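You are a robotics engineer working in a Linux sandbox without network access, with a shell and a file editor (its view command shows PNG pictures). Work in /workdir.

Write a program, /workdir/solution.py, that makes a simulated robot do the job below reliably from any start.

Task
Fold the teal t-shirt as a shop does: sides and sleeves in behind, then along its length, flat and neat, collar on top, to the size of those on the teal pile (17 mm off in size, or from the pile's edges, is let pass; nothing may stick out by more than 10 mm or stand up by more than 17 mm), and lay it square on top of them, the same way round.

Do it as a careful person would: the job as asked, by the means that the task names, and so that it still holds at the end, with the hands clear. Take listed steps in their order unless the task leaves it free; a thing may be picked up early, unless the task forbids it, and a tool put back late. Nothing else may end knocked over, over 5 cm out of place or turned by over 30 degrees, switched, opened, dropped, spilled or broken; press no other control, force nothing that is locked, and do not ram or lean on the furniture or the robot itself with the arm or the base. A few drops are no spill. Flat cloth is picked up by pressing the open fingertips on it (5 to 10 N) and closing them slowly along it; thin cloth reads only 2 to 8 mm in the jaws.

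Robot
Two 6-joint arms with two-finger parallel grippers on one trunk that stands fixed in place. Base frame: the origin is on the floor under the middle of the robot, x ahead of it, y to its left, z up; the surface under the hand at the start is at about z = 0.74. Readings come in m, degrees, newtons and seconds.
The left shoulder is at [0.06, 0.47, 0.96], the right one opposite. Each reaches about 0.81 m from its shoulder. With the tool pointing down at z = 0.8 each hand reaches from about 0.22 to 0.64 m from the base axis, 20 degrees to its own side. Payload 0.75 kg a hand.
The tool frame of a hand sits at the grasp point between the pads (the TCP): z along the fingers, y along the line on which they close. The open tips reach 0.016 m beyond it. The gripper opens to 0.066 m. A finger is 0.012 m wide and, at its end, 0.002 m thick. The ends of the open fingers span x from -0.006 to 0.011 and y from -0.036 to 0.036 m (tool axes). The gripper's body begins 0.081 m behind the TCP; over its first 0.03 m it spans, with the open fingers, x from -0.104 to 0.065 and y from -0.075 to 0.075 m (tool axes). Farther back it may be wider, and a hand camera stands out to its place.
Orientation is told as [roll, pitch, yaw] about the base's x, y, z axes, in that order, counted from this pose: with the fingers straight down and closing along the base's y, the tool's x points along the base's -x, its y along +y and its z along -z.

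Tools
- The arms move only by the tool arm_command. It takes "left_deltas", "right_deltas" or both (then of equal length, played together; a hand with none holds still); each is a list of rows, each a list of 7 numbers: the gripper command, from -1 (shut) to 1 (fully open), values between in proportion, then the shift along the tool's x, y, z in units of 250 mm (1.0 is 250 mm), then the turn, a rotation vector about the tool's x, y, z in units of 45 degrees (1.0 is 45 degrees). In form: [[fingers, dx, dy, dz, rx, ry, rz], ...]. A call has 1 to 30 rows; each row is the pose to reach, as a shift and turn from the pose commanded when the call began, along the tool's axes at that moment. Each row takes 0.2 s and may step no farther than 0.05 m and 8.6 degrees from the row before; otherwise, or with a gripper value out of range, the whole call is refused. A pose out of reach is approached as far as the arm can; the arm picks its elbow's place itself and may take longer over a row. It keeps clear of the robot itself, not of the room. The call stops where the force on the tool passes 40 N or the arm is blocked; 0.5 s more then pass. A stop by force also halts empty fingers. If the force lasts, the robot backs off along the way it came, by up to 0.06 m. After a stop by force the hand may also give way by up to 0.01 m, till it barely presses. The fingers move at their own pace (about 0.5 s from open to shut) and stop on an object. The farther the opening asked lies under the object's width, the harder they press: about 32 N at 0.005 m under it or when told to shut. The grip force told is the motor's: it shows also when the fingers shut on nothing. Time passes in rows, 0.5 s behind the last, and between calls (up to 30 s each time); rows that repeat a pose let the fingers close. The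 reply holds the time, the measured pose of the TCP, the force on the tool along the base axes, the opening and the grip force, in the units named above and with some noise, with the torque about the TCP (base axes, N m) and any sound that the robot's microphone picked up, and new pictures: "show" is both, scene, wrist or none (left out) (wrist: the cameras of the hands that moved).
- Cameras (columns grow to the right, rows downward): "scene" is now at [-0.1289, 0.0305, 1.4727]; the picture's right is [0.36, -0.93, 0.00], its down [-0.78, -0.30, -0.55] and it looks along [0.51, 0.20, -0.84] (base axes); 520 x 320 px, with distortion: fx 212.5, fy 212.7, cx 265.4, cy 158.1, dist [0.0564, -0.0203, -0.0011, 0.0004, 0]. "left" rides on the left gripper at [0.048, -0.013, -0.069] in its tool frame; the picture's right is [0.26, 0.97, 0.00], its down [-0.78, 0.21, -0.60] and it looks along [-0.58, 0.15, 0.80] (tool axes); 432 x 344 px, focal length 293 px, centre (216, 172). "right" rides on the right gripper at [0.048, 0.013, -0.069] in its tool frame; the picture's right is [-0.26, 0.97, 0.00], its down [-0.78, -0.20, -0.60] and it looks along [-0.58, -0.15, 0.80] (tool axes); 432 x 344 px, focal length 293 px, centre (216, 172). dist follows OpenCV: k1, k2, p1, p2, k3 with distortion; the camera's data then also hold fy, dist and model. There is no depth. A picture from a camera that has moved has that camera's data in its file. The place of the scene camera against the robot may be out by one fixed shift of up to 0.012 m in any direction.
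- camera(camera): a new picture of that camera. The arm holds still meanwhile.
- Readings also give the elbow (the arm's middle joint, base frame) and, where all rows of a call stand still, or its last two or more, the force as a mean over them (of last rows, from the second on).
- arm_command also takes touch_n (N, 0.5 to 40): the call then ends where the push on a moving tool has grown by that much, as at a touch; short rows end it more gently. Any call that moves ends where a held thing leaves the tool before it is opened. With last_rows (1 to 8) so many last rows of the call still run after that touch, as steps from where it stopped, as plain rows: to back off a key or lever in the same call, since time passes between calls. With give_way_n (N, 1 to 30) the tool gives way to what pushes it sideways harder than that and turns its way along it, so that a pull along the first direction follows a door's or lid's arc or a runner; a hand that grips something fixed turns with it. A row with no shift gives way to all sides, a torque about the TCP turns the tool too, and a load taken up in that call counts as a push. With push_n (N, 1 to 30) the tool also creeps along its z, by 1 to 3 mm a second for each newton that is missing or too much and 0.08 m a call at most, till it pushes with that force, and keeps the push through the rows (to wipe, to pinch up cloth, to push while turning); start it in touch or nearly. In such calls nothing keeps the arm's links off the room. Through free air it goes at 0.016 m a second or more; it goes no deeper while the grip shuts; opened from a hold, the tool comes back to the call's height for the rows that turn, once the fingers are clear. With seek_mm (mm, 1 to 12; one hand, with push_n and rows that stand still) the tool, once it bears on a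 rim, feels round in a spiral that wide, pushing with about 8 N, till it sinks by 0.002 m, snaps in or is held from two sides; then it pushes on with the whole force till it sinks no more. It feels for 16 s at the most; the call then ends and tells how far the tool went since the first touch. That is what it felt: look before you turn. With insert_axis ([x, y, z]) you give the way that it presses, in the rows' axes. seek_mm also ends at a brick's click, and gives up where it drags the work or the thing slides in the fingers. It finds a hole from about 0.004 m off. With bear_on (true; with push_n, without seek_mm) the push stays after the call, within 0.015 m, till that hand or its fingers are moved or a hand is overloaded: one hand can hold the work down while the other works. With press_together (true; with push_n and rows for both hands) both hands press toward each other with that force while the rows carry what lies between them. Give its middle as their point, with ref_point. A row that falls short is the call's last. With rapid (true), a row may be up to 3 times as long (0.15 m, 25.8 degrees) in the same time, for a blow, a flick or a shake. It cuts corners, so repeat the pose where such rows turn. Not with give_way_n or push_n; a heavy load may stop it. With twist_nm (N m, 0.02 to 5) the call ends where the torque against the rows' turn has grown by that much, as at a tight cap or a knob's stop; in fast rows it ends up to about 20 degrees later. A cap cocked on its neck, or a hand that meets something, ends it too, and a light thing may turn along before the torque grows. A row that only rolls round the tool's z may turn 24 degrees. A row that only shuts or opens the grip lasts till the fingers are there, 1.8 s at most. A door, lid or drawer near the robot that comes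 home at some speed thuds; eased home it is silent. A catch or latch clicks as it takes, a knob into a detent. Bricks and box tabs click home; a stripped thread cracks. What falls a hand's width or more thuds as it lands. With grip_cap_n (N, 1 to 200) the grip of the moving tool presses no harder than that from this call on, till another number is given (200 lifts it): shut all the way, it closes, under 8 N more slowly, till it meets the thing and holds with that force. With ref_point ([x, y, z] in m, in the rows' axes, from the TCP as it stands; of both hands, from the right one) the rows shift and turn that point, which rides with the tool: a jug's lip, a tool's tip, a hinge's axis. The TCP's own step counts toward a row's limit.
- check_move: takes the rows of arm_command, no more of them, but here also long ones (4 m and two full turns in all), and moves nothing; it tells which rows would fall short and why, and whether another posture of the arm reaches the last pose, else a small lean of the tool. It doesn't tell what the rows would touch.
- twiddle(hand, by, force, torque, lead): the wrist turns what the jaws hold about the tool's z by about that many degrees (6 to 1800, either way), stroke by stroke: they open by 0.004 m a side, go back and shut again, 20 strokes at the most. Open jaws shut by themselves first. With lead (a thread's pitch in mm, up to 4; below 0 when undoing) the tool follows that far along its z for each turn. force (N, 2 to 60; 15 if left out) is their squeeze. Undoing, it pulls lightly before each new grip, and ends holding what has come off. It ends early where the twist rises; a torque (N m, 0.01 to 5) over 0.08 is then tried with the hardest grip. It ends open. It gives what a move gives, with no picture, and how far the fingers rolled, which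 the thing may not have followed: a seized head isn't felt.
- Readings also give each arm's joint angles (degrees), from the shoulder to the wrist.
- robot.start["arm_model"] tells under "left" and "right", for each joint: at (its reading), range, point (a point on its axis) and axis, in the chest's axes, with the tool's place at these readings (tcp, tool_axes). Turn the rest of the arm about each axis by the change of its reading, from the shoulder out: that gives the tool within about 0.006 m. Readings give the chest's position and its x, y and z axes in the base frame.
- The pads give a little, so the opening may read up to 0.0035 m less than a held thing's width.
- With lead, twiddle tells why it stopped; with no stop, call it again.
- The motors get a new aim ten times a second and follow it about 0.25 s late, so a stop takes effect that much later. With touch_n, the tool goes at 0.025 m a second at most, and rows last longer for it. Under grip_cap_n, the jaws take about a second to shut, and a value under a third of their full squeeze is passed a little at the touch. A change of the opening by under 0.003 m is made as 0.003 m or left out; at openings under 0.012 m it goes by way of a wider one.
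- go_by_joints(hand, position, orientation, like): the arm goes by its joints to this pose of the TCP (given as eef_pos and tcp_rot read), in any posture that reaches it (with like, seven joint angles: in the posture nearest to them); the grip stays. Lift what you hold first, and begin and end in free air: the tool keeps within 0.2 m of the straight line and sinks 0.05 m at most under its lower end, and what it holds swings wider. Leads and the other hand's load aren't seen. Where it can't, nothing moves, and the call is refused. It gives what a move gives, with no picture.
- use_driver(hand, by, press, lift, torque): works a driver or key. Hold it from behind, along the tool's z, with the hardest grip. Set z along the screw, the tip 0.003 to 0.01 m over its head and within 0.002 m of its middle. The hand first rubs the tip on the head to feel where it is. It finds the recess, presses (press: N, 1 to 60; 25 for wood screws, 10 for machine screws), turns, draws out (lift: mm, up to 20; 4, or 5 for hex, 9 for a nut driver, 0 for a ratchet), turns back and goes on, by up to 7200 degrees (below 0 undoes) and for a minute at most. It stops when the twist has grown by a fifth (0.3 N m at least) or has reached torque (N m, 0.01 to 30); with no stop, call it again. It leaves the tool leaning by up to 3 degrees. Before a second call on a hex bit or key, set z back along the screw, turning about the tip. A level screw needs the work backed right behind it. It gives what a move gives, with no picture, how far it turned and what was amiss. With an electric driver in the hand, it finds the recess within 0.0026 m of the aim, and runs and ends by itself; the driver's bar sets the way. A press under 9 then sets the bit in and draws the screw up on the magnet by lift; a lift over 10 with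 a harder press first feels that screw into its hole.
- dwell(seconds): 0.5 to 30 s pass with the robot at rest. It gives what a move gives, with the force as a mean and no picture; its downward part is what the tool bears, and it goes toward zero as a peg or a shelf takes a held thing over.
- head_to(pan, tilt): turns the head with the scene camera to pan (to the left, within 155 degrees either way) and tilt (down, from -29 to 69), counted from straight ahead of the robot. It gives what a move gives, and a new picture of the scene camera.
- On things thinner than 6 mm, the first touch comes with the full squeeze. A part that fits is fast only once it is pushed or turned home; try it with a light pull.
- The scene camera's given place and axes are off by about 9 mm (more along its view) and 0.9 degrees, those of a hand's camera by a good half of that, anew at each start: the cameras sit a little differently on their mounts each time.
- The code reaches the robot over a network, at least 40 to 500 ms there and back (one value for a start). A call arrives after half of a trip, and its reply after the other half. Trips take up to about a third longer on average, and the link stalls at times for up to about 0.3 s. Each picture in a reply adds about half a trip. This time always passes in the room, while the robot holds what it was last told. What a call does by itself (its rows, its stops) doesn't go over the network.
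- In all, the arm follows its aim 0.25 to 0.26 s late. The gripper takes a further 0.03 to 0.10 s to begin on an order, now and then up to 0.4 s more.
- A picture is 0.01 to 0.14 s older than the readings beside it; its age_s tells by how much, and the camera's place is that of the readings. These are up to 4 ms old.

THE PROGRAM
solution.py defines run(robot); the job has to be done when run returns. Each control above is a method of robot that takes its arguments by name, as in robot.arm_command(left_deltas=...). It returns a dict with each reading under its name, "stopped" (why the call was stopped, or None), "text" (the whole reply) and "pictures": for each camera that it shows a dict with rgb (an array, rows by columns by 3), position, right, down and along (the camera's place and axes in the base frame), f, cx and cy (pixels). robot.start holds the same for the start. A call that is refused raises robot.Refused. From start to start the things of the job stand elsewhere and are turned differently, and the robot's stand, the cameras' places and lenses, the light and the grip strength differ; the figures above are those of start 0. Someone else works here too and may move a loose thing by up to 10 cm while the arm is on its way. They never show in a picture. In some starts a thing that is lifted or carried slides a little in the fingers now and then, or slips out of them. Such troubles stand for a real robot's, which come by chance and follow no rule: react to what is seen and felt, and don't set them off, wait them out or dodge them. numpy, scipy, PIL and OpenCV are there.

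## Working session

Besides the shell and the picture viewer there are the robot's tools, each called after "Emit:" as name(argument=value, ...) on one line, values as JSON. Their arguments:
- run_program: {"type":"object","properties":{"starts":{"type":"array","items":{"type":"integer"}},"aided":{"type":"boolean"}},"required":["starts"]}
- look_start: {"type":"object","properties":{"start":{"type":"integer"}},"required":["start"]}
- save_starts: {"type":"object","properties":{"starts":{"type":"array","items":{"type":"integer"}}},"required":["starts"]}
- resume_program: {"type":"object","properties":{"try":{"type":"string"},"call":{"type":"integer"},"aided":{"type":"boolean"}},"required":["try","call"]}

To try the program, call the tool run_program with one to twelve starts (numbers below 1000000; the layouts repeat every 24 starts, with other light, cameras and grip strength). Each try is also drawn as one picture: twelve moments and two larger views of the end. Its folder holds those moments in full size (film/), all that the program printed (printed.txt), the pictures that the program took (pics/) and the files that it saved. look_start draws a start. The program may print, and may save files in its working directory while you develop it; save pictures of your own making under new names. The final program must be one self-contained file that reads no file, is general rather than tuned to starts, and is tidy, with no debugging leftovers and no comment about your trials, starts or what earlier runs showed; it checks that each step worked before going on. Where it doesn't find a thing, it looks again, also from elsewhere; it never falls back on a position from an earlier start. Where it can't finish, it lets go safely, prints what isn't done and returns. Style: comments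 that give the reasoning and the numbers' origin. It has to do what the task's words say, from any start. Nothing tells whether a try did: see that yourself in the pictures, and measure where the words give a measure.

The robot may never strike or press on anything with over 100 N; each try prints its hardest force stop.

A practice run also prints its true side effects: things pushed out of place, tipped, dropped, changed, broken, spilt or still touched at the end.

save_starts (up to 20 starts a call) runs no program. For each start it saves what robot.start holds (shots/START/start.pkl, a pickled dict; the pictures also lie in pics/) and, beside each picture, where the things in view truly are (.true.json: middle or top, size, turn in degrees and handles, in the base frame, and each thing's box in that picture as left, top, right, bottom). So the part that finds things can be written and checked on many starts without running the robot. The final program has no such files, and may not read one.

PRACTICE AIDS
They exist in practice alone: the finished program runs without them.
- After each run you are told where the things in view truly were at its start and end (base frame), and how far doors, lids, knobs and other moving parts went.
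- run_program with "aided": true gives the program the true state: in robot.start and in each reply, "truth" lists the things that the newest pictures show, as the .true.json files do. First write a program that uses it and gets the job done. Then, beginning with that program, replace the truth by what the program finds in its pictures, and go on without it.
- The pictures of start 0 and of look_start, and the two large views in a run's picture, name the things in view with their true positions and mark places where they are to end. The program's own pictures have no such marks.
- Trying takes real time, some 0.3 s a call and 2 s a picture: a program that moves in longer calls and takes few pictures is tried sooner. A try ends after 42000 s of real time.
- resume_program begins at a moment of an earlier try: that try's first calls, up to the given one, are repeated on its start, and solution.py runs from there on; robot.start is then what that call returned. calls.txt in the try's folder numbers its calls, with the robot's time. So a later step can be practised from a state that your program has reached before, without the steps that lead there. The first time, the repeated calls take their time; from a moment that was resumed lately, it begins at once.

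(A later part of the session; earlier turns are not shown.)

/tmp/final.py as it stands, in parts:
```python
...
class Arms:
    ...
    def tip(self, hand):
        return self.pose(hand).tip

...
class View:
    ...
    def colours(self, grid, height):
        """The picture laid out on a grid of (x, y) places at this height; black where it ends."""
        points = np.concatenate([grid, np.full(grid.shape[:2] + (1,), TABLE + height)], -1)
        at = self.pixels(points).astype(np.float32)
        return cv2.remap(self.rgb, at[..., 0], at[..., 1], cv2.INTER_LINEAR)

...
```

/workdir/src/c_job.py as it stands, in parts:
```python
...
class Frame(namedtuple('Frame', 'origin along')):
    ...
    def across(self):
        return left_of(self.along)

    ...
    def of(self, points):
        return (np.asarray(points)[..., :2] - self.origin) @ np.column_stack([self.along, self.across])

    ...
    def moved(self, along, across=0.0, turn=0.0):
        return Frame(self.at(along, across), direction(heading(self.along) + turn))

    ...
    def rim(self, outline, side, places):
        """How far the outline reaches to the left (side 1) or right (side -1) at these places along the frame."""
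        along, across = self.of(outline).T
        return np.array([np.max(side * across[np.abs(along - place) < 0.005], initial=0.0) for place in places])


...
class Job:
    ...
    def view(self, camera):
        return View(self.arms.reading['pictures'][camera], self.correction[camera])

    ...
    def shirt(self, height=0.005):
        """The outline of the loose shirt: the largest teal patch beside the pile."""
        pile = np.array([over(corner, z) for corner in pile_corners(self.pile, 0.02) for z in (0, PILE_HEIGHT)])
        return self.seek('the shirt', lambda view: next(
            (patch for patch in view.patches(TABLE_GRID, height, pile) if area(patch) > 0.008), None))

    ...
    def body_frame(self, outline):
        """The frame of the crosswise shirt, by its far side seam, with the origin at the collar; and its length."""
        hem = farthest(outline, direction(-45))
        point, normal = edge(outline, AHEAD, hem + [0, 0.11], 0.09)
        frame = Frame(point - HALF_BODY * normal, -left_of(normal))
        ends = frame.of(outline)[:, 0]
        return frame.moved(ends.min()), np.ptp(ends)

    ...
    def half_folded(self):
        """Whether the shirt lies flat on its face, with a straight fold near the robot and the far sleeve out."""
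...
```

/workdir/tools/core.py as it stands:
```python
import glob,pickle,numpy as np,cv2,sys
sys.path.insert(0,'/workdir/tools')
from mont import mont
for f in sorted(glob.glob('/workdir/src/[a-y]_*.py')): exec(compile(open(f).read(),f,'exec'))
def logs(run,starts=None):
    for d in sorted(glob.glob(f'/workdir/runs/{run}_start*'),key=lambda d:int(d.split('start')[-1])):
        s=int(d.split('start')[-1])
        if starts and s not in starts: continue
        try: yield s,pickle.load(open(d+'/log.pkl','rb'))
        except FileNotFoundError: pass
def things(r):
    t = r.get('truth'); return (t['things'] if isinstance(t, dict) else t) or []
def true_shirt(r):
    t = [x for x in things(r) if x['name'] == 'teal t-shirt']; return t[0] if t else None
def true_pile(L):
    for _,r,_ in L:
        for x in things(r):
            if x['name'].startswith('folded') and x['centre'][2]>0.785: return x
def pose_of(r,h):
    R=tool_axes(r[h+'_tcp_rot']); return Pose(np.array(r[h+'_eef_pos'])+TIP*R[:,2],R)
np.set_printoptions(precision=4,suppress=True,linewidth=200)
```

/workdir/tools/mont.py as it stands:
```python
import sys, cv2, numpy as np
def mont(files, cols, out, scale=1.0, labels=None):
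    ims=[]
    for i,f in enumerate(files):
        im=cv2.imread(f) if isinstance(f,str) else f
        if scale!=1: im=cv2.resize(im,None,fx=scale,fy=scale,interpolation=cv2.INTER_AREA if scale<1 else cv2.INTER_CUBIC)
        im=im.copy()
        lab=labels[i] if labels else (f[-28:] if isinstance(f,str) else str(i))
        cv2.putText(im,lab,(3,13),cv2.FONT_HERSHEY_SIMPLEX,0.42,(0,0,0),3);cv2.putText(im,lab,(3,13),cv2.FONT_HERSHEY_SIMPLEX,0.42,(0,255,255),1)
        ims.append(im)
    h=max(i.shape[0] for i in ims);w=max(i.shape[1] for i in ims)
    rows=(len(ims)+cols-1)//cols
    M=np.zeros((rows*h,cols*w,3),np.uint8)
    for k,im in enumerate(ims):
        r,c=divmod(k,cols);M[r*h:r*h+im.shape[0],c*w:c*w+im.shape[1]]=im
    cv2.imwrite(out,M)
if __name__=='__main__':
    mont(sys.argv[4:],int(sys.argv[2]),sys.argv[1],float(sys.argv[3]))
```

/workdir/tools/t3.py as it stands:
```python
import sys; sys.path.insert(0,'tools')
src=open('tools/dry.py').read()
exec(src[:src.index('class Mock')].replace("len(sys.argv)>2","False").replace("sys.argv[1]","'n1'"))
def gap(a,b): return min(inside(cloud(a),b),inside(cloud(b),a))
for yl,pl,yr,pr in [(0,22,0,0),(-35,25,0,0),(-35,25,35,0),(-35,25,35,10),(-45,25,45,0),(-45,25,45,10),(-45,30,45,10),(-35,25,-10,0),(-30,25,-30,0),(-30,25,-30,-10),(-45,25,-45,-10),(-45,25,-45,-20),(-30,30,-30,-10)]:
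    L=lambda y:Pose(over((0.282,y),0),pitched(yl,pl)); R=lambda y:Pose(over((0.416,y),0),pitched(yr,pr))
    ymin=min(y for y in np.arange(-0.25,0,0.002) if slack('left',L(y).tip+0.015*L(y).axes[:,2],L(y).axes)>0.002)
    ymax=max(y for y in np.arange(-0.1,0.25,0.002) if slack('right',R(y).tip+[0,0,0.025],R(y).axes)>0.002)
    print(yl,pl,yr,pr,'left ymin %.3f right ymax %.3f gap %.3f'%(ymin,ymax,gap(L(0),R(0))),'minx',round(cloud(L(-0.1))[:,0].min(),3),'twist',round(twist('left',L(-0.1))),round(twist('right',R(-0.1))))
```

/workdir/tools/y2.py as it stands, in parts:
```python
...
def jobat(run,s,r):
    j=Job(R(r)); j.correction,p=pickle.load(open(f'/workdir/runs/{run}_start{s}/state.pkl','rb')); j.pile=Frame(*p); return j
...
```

```bash
cd /workdir && cat > tools/b3.py <<'EOF'
exec(open('tools/y2.py').read().split("if __name__")[0])
mm=lambda v:np.round(1000*np.asarray(v)).astype(int)
rows=[]
for run in sys.argv[1].split(','):
  for s,L in logs(run):
    for i,(t,r,_) in enumerate(L):
        if 'smooth' in t and 'stand_back' in t and 'scene' in (r.get('pictures') or {}):
            try:
                j=jobat(run,s,r); o=j.shirt(); f,l=j.body_frame(o)
            except Exception as e: print(run,s,i,e); continue
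            g=f.moved(0.05,0,-90)   # along = toward robot; across(left)=toward hem
            pl=np.arange(-0.07,0.0701,0.01)
            prof=0.05-g.rim(o,-1,pl)
            hull=cv2.convexHull(o.astype(np.float32)); q=f.of(o); sel=o[(q[:,0]<0.04)&(np.abs(q[:,1])<0.035)]
            depth=max([cv2.pointPolygonTest(hull,tuple(p),True) for p in sel],default=0)
            print(run,s,i,j.half_folded(),'depth',mm(depth),'len',mm(l),'prof',mm(prof))
            u,v=np.meshgrid(np.arange(0.28,-0.14,-0.002),np.arange(-0.03,0.25,0.002),indexing='ij'); G=f.origin+v[...,None]*f.along+u[...,None]*f.across
            rows.append((depth,np.ascontiguousarray(np.clip(j.view('scene').colours(G,0.005)*1.3,0,255).astype(np.uint8)[...,::-1]),f'{s}.{i} {int(j.half_folded())} {mm(depth)}'))
rows.sort(key=lambda r:r[0])
mont([r[1] for r in rows],13,'/tmp/a.png',1.0,[r[2] for r in rows])
EOF
python3 tools/b3.py 084,086,087,088
```

```text
084 184 29 True depth 12 len 440 prof [ 3  0  0  5  7 10 11 12 11  9  4  1  1 10 18]
084 185 29 True depth 9 len 439 prof [ 4  0  0  4  7  9 10 10 12  9  7  5  6 12 22]
084 186 29 True depth 11 len 444 prof [ 7  1  0  2  7  8 11 13 14 13 13 10  7  7 19]
084 187 29 False depth 11 len 439 prof [ 9  5  0  2  5  8 11 12 13 13 12  9  7 10 50]
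084 192 29 True depth 12 len 443 prof [ 9  0  0  4  7 10 11 11 10  9  7  0  0  7 13]
084 193 29 True depth 11 len 440 prof [ 7  0  0  4  7  9 10 12 11  9  8  2  2  9 17]
084 194 29 True depth 11 len 440 prof [ 4  0  0  4  8 10 12 12 12  7  3  3  9 17 29]
084 195 29 True depth 11 len 443 prof [ 9  2  0  2  7 10 11 12 13 13 10  7  6  8 38]
084 196 39 False depth 11 len 438 prof [ 9  4  0  0  4  7 11 11 12 12 11  9  7  4 12]
084 197 29 True depth 13 len 443 prof [ 2  0  3  7 10 11 12 13 12  9  5  2  2 13 26]
084 198 29 True depth 10 len 441 prof [ 6  0  0  6  9 11 12 14 13 11  9  8  8 16 35]
084 199 29 True depth 12 len 444 prof [ 7  0  0  2  5  9 10 11 11 10  8  3  3  6 20]
086 200 34 True depth 13 len 444 prof [ 8  2  0  2  6 10 14 16 16 16 14 10 10 14 22]
086 200 47 False depth 14 len 429 prof [17 19 20 21 20 14  9  4  2  0  1  3  3  4  7]
086 200 60 True depth 12 len 454 prof [15 13  9  2  0  4  9 13 17 20 20 21 19 18 18]
086 201 29 True depth 9 len 447 prof [ 8  0  0  2  6  8 11 11 11 11  9  7  3  5 13]
086 202 29 True depth 16 len 445 prof [10  0  0  6 10 15 17 17 19 15  9  5  8 16 22]
086 203 29 True depth 12 len 442 prof [ 2  0  2  6 10 12 12 14 12 10  6  4  4 12 18]
086 204 29 True depth 11 len 440 prof [ 0  2  6  8 12 12 12 12 12 10  4  4  8 18 28]
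086 205 29 True depth 10 len 441 prof [ 7  0  0  2  6  7  9 11 10  8  6  2  2 11 37]
086 206 39 True depth 12 len 451 prof [10  2  0  0  6 10 14 19 19 21 21 15 15 19 29]
086 207 29 False depth 9 len 434 prof [11  3  3  6  8 11  9 10  8  7  4  0  0  5 15]
086 207 42 False depth 8 len 431 prof [ 2  0  2  6  8  8  9  9  7  5  1  3  9 16 24]
086 207 76 False depth 10 len 432 prof [11  2  0  2  5  7 10 10 11  9  6  2  2  9 15]
086 207 89 False depth 8 len 379 prof [29 25 25 18  8  2  0  2  4  6  9 15 27 47 50]
086 207 112 True depth 8 len 435 prof [ 2  0  0  5  7  9 10 10 10  9  5  5 12 18 24]
086 208 29 True depth 10 len 442 prof [ 5  3  3  7  9 10 10 10 10  8  4  0  0  8 14]
086 209 29 True depth 12 len 442 prof [ 8  0  0  4  8 10 12 12 12 12  8  4  4 12 16]
086 210 29 True depth 11 len 443 prof [ 8  3  3  5  9 11 11 11 11 10  6  2  0  4 12]
086 211 29 True depth 12 len 439 prof [ 8  0  0  4  8  9 11 13 12 10  8  1  1  9 17]
087 216 29 True depth 12 len 440 prof [ 1  0  4  9 11 13 13 14 13 11  6  5  9 22 50]
087 217 29 True depth 17 len 442 prof [ 0  2  8 12 18 21 25 29 29 19 19 23 33 42 50]
087 218 29 True depth 16 len 447 prof [ 6  0  0  6 13 17 21 22 22 17 11 13 19 26 34]
087 219 29 True depth 12 len 434 prof [ 0  0  2  5  9 12 14 13 11  9  6  6 10 15 23]
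087 224 29 True depth 12 len 440 prof [ 4  0  0  4 10 12 14 15 15 13 13  9  9 13 19]
087 225 29 False depth 8 len 428 prof [ 5  6 10 26 37 47 50 50 50 50 50 50 50 50 50]
087 225 42 False depth 12 len 449 prof [ 9  6  2  0  6 11 15 17 20 22 21 19 21 24 24]
087 225 55 True depth 16 len 451 prof [11  6  0  2  9 13 16 18 17 17 14 10  5  7 13]
087 227 29 True depth 13 len 438 prof [ 0  0  4  9 11 13 14 12 10  8  3  3 19 49 50]
087 228 29 False depth 5 len 363 prof [15 17 18 20 23 26 28 29 29 32 50 50 50 50 50]
087 228 42 False depth 14 len 434 prof [ 2  0  2  8 12 14 16 16 14 10  4  6 12 16 18]
087 228 55 True depth 15 len 439 prof [ 8  0  0  2  8 13 17 17 17 15  9  6  6 14 18]
087 230 29 True depth 12 len 448 prof [ 4  0  0  4 10 12 14 14 14 12  8  6  6 14 24]
087 231 34 True depth 14 len 437 prof [ 2  0  2  8 11 13 15 14 12 10  6  4  7 19 39]
087 234 29 True depth 14 len 440 prof [ 8  2  0  4  8 12 14 16 16 16 14 10  5  9 23]
087 235 29 True depth 11 len 435 prof [ 5  0  0  2  7 11 13 12 12 10  7  5  5 13 32]
088 242 29 True depth 6 len 437 prof [12  4  0  1  3  5  4  4  5  5  3  0  2  9 19]
088 243 29 True depth 9 len 441 prof [ 7  0  0  3  5  7  8  9  9  6  4  1  3  9 14]
088 245 29 True depth 11 len 440 prof [ 1  0  0  4  5  8 10 11  9  6  4  1  3 11 40]
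088 248 29 True depth 12 len 446 prof [ 6  0  0  2  6 10 13 13 15 13 11  9  6  8 16]
088 249 29 True depth 11 len 446 prof [ 8  0  0  2  6  7  9 11 11  9  6  2  0  6 18]
088 251 29 True depth 11 len 440 prof [ 6  0  0  2  6 10 13 13 15 15 13 10  8 12 20]
088 252 29 True depth 8 len 437 prof [10  1  1  3  5  7  7  7  8  6  2  0  4 16 30]
088 253 29 True depth 11 len 444 prof [ 7  2  0  2  5  9 10 12 11 11  8  6  3  3 15]
088 254 29 True depth 17 len 453 prof [14  2  0  4  8 13 17 19 21 21 18  8  8 14 20]
088 255 29 True depth 8 len 439 prof [ 7  7  9 12 10  8  7  7  5  2  0  2  9 15 21]
088 256 29 True depth 10 len 443 prof [ 9  2  0  2  5  7  9 11 12 12 10  7  5  7 17]
088 257 44 True depth 2 len 433 prof [15 11  8  2  0  0  1  1  6  8 10 15 17 23 38]
```

View /tmp/a.png

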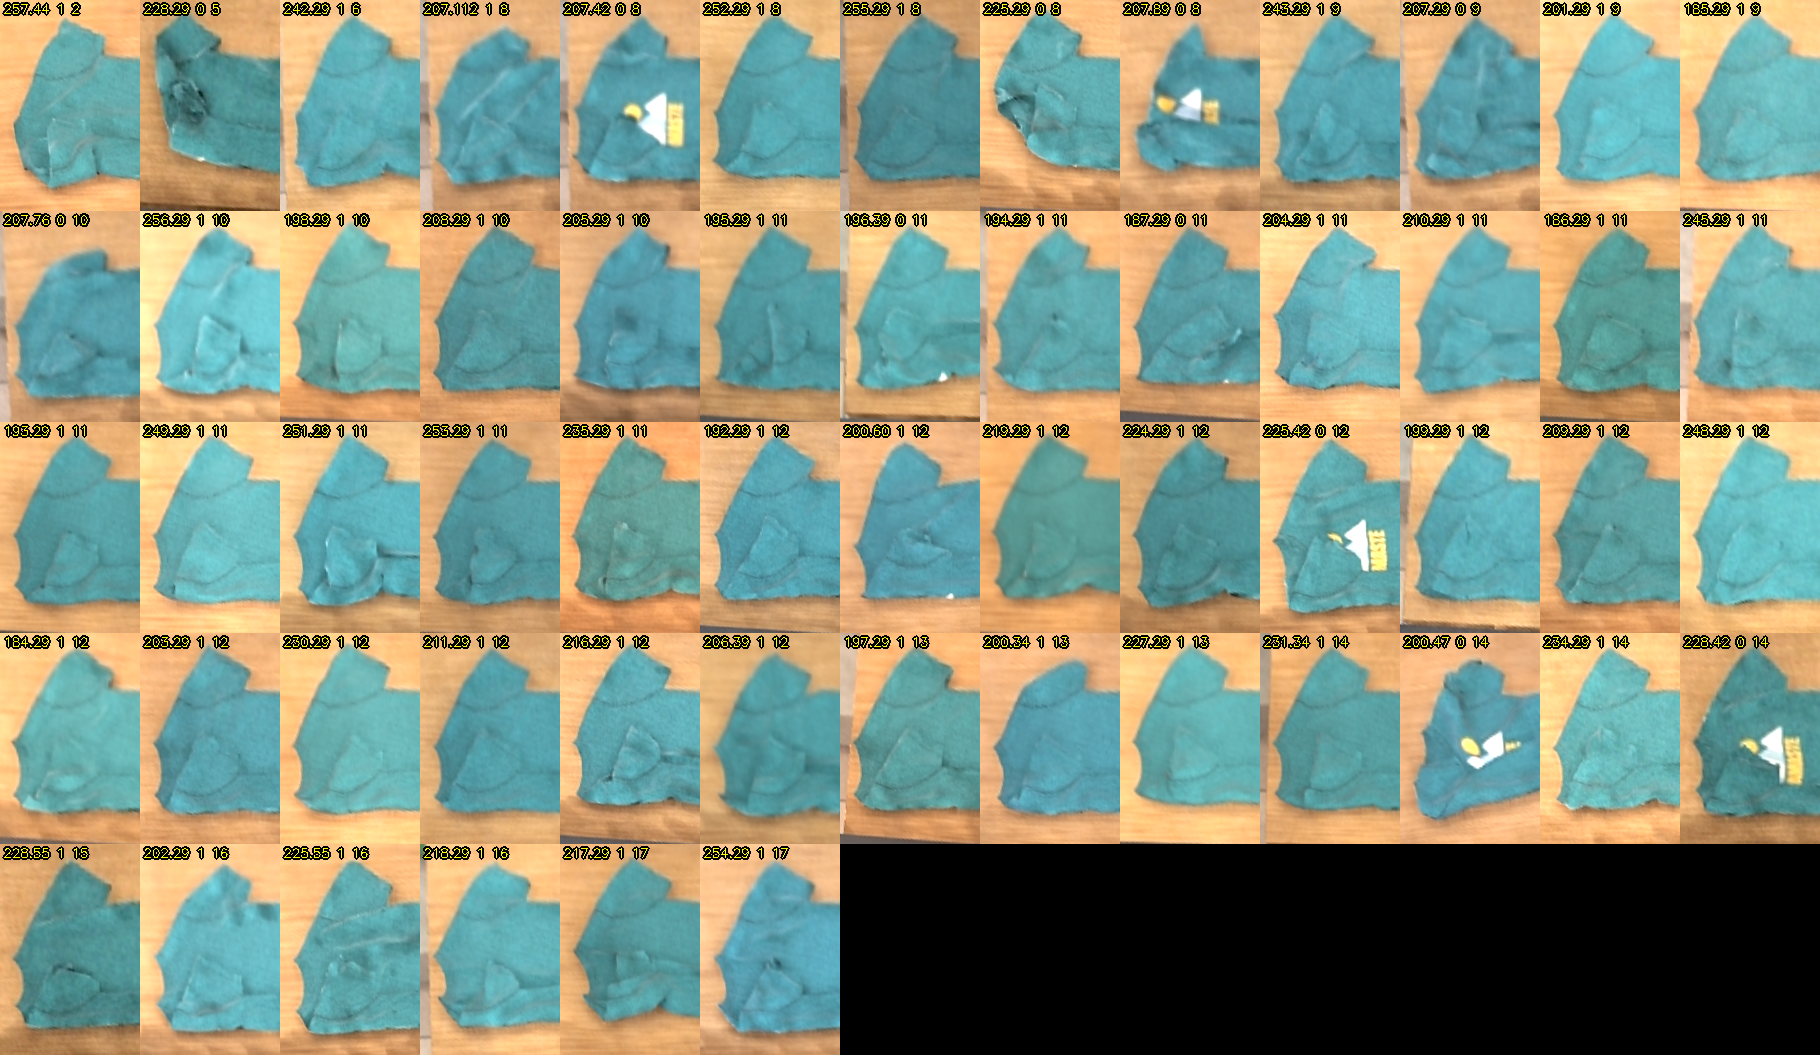

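```bash
cd /workdir && python3 - <<'EOF'
exec(open('tools/core.py').read())
from collections import Counter,defaultdict
tot=Counter()
for run in '086','087','088':
  for s,L in logs(run):
    groups=defaultdict(list)
    for i,(t,r,c) in enumerate(L):
        if 'pinch!' in t:
            name=[n for n in ('spread','open_side','far_side','fold_length','turn_onto') if n in t]
            name=name[0] if name else t
            groups[name].append((i,{h[0]:(round(1000*r[h+'_finger_gap'],1),round(1000*(pose_of(r,h).tip[2]-0.74)),r[h+'_contact_force'][2]) for h in c},(r['stopped'] or '')[:30],'reach' if 'out of reach' in r['text'] else ''))
    for n,g in groups.items():
        tot[n]+=1
        if len(g)>1: 
            print(run,s,n)
            for x in g: print('      ',x)
print(tot)
EOF
```

```text
086 200 open_side
       (20, {'l': (6.4, 9, 7.7), 'r': (2.9, 5, 7.7)}, '', '')
       (25, {'l': (2.6, 8, 7.4)}, '', '')
086 200 fold_first_side.attempt.pinch! both
       (38, {'l': (2.9, 7, 7.0), 'r': (2.2, -4, 5.7)}, '', '')
       (51, {'l': (2.6, 4, 6.3), 'r': (2.2, -1, 5.5)}, '', '')
086 206 open_side
       (20, {'l': (0.0, 0, 7.3), 'r': (2.7, 6, 7.0)}, '', '')
       (25, {'l': (0.0, -1, 2.1)}, '', '')
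       (30, {'l': (2.0, 2, 7.7)}, '', '')
086 206 fold_length
       (51, {'l': (0.0, 1, 7.2), 'r': (3.5, 4, 7.0)}, '', '')
       (56, {'l': (2.3, -1, 6.8)}, '', '')
086 207 fold_first_side.attempt.pinch! both
       (33, {'l': (2.2, 3, 6.6), 'r': (3.1, -3, 7.6)}, '', '')
       (46, {'l': (6.5, 3, 5.8), 'r': (2.5, -3, 6.8)}, '', '')
       (67, {'l': (1.9, 4, 6.8), 'r': (2.8, -3, 6.6)}, '', '')
       (80, {'l': (2.5, 2, 6.1), 'r': (2.2, -3, 6.8)}, '', '')
       (93, {'l': (0.0, 2, 6.3), 'r': (2.2, -4, 7.3)}, '', '')
086 207 fold_first_side.attempt.pinch! left
       (51, {'l': (0.0, 1, 5.4)}, '', '')
       (56, {'l': (0.0, 3, 7.7)}, '', '')
       (61, {'l': (0.0, 3, 2.4)}, '', 'reach')
       (98, {'l': (6.8, 3, 7.3)}, '', '')
       (103, {'l': (1.2, 3, 8.2)}, '', '')
087 218 fold_length
       (44, {'l': (0.0, 3, 7.8), 'r': (3.7, 3, 7.6)}, '', '')
       (49, {'l': (0.0, 3, 7.6)}, '', '')
       (54, {'l': (2.2, 4, 8.6)}, '', '')
087 225 fold_first_side.attempt.pinch! both
       (33, {'l': (2.5, 4, 5.3), 'r': (3.1, 3, 7.3)}, '', '')
       (46, {'l': (2.5, 7, 8.5), 'r': (2.8, 4, 6.3)}, '', '')
087 228 fold_first_side.attempt.pinch! both
       (33, {'l': (2.1, -1, 6.9), 'r': (2.3, 0, 6.7)}, '', '')
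       (46, {'l': (2.1, -1, 8.2), 'r': (3.2, 0, 7.3)}, '', '')
087 230 fold_length
       (44, {'l': (0.0, 0, 7.2), 'r': (3.7, 4, 6.7)}, '', '')
       (49, {'l': (0.0, -1, 8.6)}, '', '')
       (54, {'l': (3.7, 0, 9.4)}, '', '')
087 231 spread
       (12, {'l': (3.3, 7, 8.0), 'r': (0.0, 0, 5.8)}, '', '')
       (17, {'r': (2.1, 1, 7.8)}, '', '')
087 231 far_side
       (38, {'l': (0.0, 0, 7.7), 'r': (1.8, -2, 5.7)}, '', '')
       (43, {'l': (33.9, 2, -0.1)}, '', 'reach')
       (48, {'l': (2.4, 3, 7.7)}, '', '')
088 249 turn_onto
       (85, {'l': (27.0, 8, 5.7), 'r': (27.4, 6, 3.4)}, 'stopped in row 6 (left hand): ', '')
       (90, {'l': (7.8, 9, 7.9), 'r': (7.4, 8, 8.1)}, '', '')
088 252 far_side
       (33, {'l': (0.0, 0, 7.6), 'r': (5.8, 0, 8.1)}, '', '')
       (38, {'l': (0.0, -1, 0.9)}, '', '')
       (43, {'l': (0.0, 0, 3.0)}, '', '')
       (48, {'l': (33.9, 20, 0.3)}, '', 'reach')
       (54, {'l': (0.0, -1, 7.9), 'r': (2.9, 0, 6.9)}, '', '')
       (59, {'l': (0.0, -2, 6.3)}, '', '')
       (64, {'l': (0.0, 1, 3.7)}, '', '')
       (69, {'l': (33.9, 17, 1.1)}, '', 'reach')
088 257 open_side
       (20, {'l': (0.0, -2, 7.1), 'r': (3.0, 5, 8.0)}, '', '')
       (25, {'l': (0.0, 0, 1.2)}, '', '')
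       (30, {'l': (0.0, 1, 8.8)}, '', '')
       (35, {'l': (1.3, 0, 3.0)}, '', 'reach')
Counter({'spread': 36, 'open_side': 36, 'far_side': 35, 'fold_length': 32, 'turn_onto': 32, 'fold_first_side.attempt.pinch! both': 4, 'fold_first_side.attempt.pinch! left': 1})
```

```bash
cd /workdir && ls -t exp | head -40 | tr '\n' ' '; ls; grep -l -i "nudge\|square_up\|tuck" exp/*.py src_old*/*.py 2>/dev/null; grep -n -i -A14 "def square\|def nudge\|def tuck\|def adjust" src_old86/c_job.py exp/*.py | head -120
```

```text
p7.py u1.py p6.py t3.py t2.py t1.py q5.py q4.py q3.py p5.py q2.py q1.py p4.py s1.py r2.py r1.py p3.py p2.py p1.py n5.py n3.py n4.py n2.py k3.py n1.py k2.py m1.py params.txt k1.py g2.py h4.py h3.py h2.py h1.py g1.py f4.py f3.py f2.py f1.py c2.py __pycache__
build.sh
exp
log.txt
pics
runs
shots
solution.py
src
src_old44
src_old62
src_old64
src_old65
src_old68
src_old69
src_old70
src_old73
src_old84
src_old86
src_old87
start0
tools
v
exp/p3.py
exp/p6.py
src_old44/a_base.py
src_old62/a_base.py
src_old64/a_base.py
src_old65/a_base.py
src_old65/c_job.py
src_old68/a_base.py
src_old68/c_job.py
src_old69/a_base.py
src_old69/c_job.py
src_old70/a_base.py
src_old73/a_base.py
src_old84/a_base.py
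src_old86/a_base.py
src_old87/a_base.py
```

```bash
cd /workdir && cat exp/p3.py exp/p6.py exp/p7.py; grep -n -i -B2 -A22 "nudge\|square_up\|tuck" src_old69/c_job.py | head -90; cat exp/t3.py | head -40
```

```text
P=dict(span=0.285,span2=0.305,pull=0.025,nfold=0.08,nhem=0.088,fold=0.0725,hemfold=0.074,fsweep=0.03,bite=0.010,lat=0.014,lpitch=26,back=0.195,short=0.016,sweep=0.03,hemroll=7,end=0.013,out=0.225,lean=15,shoveh=0.011)
def first_side(j):
    j.attempt(j.spread); j.attempt(j.pinch_open_side,2); j.lay_crosswise(); j.fold_near_side(); j.smooth()
    say('HALFOK',j.half_folded())
def pats(j):
    f=j.pile
    def st(a,c,h): return {'right':reaching('right',over(f.at(a,c),PILE_HEIGHT+h),pitched(heading(f.along)),0,OPEN)}
    j.arms.move(st(0.03,0.04,0.1))
    for a,c in ((0.03,0.04),(0.03,-0.04),(-0.02,0),(-0.095,0.04),(-0.095,-0.04)):
        j.arms.move(st(a,c,0.06),st(a,c,0.008),st(a,c,0.008),step=0.035); z=j.arms.tip('right')[2]-0.802; F=j.arms.reading['right_contact_force']
        j.arms.move(st(a,c,0.07),st(a,c,0.07),step=0.04)
        say('PAT',a,c,round(1000*z),F,round(1000*(true_shirt(j.arms.reading)['top_z']-0.802)))
def job(robot):
    v=variant('p3'); j=Job(robot); say('variant',v,P)
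    j.calibrate(); j.find_pile(); j.home=j.pile
    pickle.dump((j.correction,tuple(j.pile)),open('state.pkl','wb'))
    j.make_room(); first_side(j); j.attempt(j.fold_far_side,2)
    j.look_down(Frame(np.array([0.37,0.12]),direction(0)),0.0); j.stand_back()
    j.attempt(j.fold_length,2); j.stage(); j.look_down(STAGE,0.02); j.stand_back()
    j.find_pile(j.pile.origin); j.fetch_pile(); slabs(j,'fetched'); sight=j.sight_pile(); say('SIGHT',short(sight))
    j.attempt(j.turn_onto_pile,1); slabs(j,'laid'); out,fix=j.overhang(sight)
    if v%2: j.nudge()
    else:
        say('FIX',fix); j.slide([j.pile,j.pile.moved(*fix)],PILE_HEIGHT+0.035,3,part=0.004)
    tell(j,'squared'); slabs(j,'squared'); j.overhang(sight)
    pats(j); j.overhang(sight); tell(j,'patted'); j.note_laid()
    j.return_pile(); slabs(j,'home'); tell(j,'end')
def _peek(f,h):
    def g(j): j.look_down(f,h); j.stand_back()
    return g
_after('fold_far_side',_peek(Frame(np.array([0.37,0.12]),direction(0)),0.0))
_after('stage',_peek(STAGE,0.02))
def lay_on_pile(self):
    seen = self.pile.way_to(self.from_above(PILE_HEIGHT)[0])
    def look(tag):
        o = self.pile.moved(*seen).of(self.from_above(PILE_HEIGHT + 0.013)[1]); mid=(o.min(0)+o.max(0))/2
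        say('LOOK',tag,np.round(1000*mid),np.round(1000*np.ptp(o,axis=0))); tell(self,tag); return mid
    self.attempt(self.turn_onto_pile, 2)
    look('laid')
    self.pat()
    mid=look('pat')
    def above(place, height, yaw=0):
        return {'right': reaching('right', over(self.pile.at(*place), PILE_HEIGHT + height), pitched(heading(self.pile.along)+yaw), gap=OPEN)}
    places = ((0.08, 0.04), (0.08, -0.04), (0.055, 0), (0.0, 0.04), (0, -0.04), (-0.055, 0.04), (-0.055, -0.04), (-0.095, 0))
    self.arms.move(above(places[0], 0.1))
    for place in places:
        self.arms.move(*(above(place, height) for height in (0.06, 0.008, 0.008, 0.07)), step=0.035)
        T=true_shirt(self.arms.reading); say('PAT',place,T and round(1000*(T['top_z']-0.802)))
    mid=look('more')
    sign=-np.sign(mid[1]); shift=sign*0.012
    a=(0,sign*0.05); b=(0,sign*0.05+shift); say('NUDGE',shift)
    self.arms.move(above(a,0.12,90),above(a,0.05,90))
    self.arms.move(above(a,0.008,90),above(a,0.008,90),above(b,0.008,90),above(b,0.008,90),above(b,0.07,90),above(b,0.12,90),step=0.035)
    mid=look('nudged')
    self.laid = self.folded(PILE_HEIGHT + 0.026, self.pile.origin).way_to(self.pile)
Job.lay_on_pile=lay_on_pile
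def job(robot):
    say('variant 0'); whole(robot)
def _peek(f,h):
    def g(j): j.look_down(f,h); j.stand_back()
    return g
_after('stage',_peek(STAGE,0.02))
def lay_on_pile(self):
    seen = self.pile.way_to(self.from_above(PILE_HEIGHT)[0])
    def look(tag):
        f,o = self.from_above(PILE_HEIGHT + 0.013); g=self.pile.moved(*seen); o=g.of(o); mid=(o.min(0)+o.max(0))/2
        say('LOOK',tag,np.round(1000*mid),np.round(1000*np.ptp(o,axis=0)),np.round(np.array(g.way_to(f))*(1000,1000,1))); tell(self,tag); slabs(self,tag); return mid,g.turn_to(f)
    self.attempt(self.turn_onto_pile, 2)
    self.pat()
    mid,turn=look('pat')
    v=variant('p7'); push=(2,4)[v%2]
    way=-mid*(1+0.008/np.linalg.norm(mid)); say('SLIDE',push,np.round(1000*way),-turn)
    self.slide([self.pile,self.pile.moved(*way,-turn)],PILE_HEIGHT+0.04,push,part=0.006)
    look('slid')
    self.laid = self.folded(PILE_HEIGHT + 0.026, self.pile.origin).way_to(self.pile)
Job.lay_on_pile=lay_on_pile
def job(robot):
    say('variant 0'); whole(robot)
659-        return out.max(), (-(along.min() + along.max()) / 2, -(0.6 * front + 0.4 * rear), math.degrees((rear - front) / 0.14))
660-
661:    def nudge(self):
662-        def station(clear, height):
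663-            return {h: reaching(h, over(self.pile.at(0.03, SIDE[h] * (PILE_WIDTH / 2 + clear)), height),
664-                                pitched(heading(self.pile.along) - 90 * SIDE[h], 21), gap=OPEN) for h in HANDS}
665-        self.arms.move(station(0.05, 0.17), station(0.05, 0.045), station(0.03, 0.045))
666-        self.arms.move(self.against_trail(station(0.012, 0.034)), step=0.015)
667-        self.arms.move(*[self.against_trail(station(-0.006, 0.034))] * 2, step=0.01, show='both')
668-        self.stand_back(station(0.03, 0.045), station(0.04, 0.17))
669-
670-    def return_pile(self):
671-        """Pushes the pile back by its lowest shirt: pressing on top would slide the folded shirt off."""
672-        for _ in range(9):
673-            stroke = next_stroke(self.pile, self.home)
674-            if stroke is None:
675-                break
676-            shares = np.linspace(0, 1, 2 + int(stroke.length / 0.04))
677-            # The fingertips come down well clear of the pile and glide on the table.
678-            self.press([{'right': reaching('right', *stroke.pusher(share, clear)[:2], gap=OPEN)}
679-                        for share, clear in ((0, CLEAR), *((share, 0) for share in shares))], 2, 0.015, back=0.03 * -stroke.frame(1).along)
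680-            self.find_pile(stroke.frame(1).origin)
681-            say('SHOVE', stroke[1:], short(stroke.frame(1).moved(0, 0, -stroke.side)), short(self.pile))
682-        if not self.pile.near(self.home, 0.04, 25):
683-            raise Trouble('the pile is not back in its place')
def hanging(x, height, lean=0, hem_ahead=0.0, hem_lower=0.083, twist=0, span=0.285,y=0.01):
    half = math.sqrt(span ** 2 - hem_lower ** 2) / 2
    return {'left': reaching('left', over((x, y + half), height), pitched(twist - 75), lean),
            'right': reaching('right', over((x + hem_ahead, y - half), height - hem_lower), pitched(-60), lean)}
def job(robot):
    j,s,t=resumed(robot,'073'); v=variant('t3_%d'%s); say('variant',v)
    def rep(tag):
        T=true_shirt(j.arms.reading); d=lambda p,h:np.round(1000*(np.array(p)-j.arms.tip(h))).astype(int)
        say('NECK',tag,d(T['neck'],'left'),'cuff',d(T['own_corners'][3],'left'),'hem',d(T['own_corners'][0],'right'))
    def go(tag,*st,**k): j.carry(*st,show='scene',**k); rep(tag)
    a,b,y,h=[(0.04,0.065,0.03,0.5),(0.02,0.05,0.04,0.49),(0.04,0.04,0.02,0.5)][v]
    go('far',hanging(0.5,0.51,45,hem_lower=a),hanging(0.68, h, 60,hem_lower=a,y=y), hanging(0.68, h-0.04, 60,hem_lower=a,y=y), step=0.04)
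    go('mid',hanging(0.48, 0.32, 25, 0.015, b, span=0.3,y=(y+0.01)/2), step=0.04)
    go('drawn',hanging(0.25, 0.19, 0, 0.025, 0.072, span=0.32), step=0.04)
    j.fold_near_side(); j.smooth(); j.half_folded()
```

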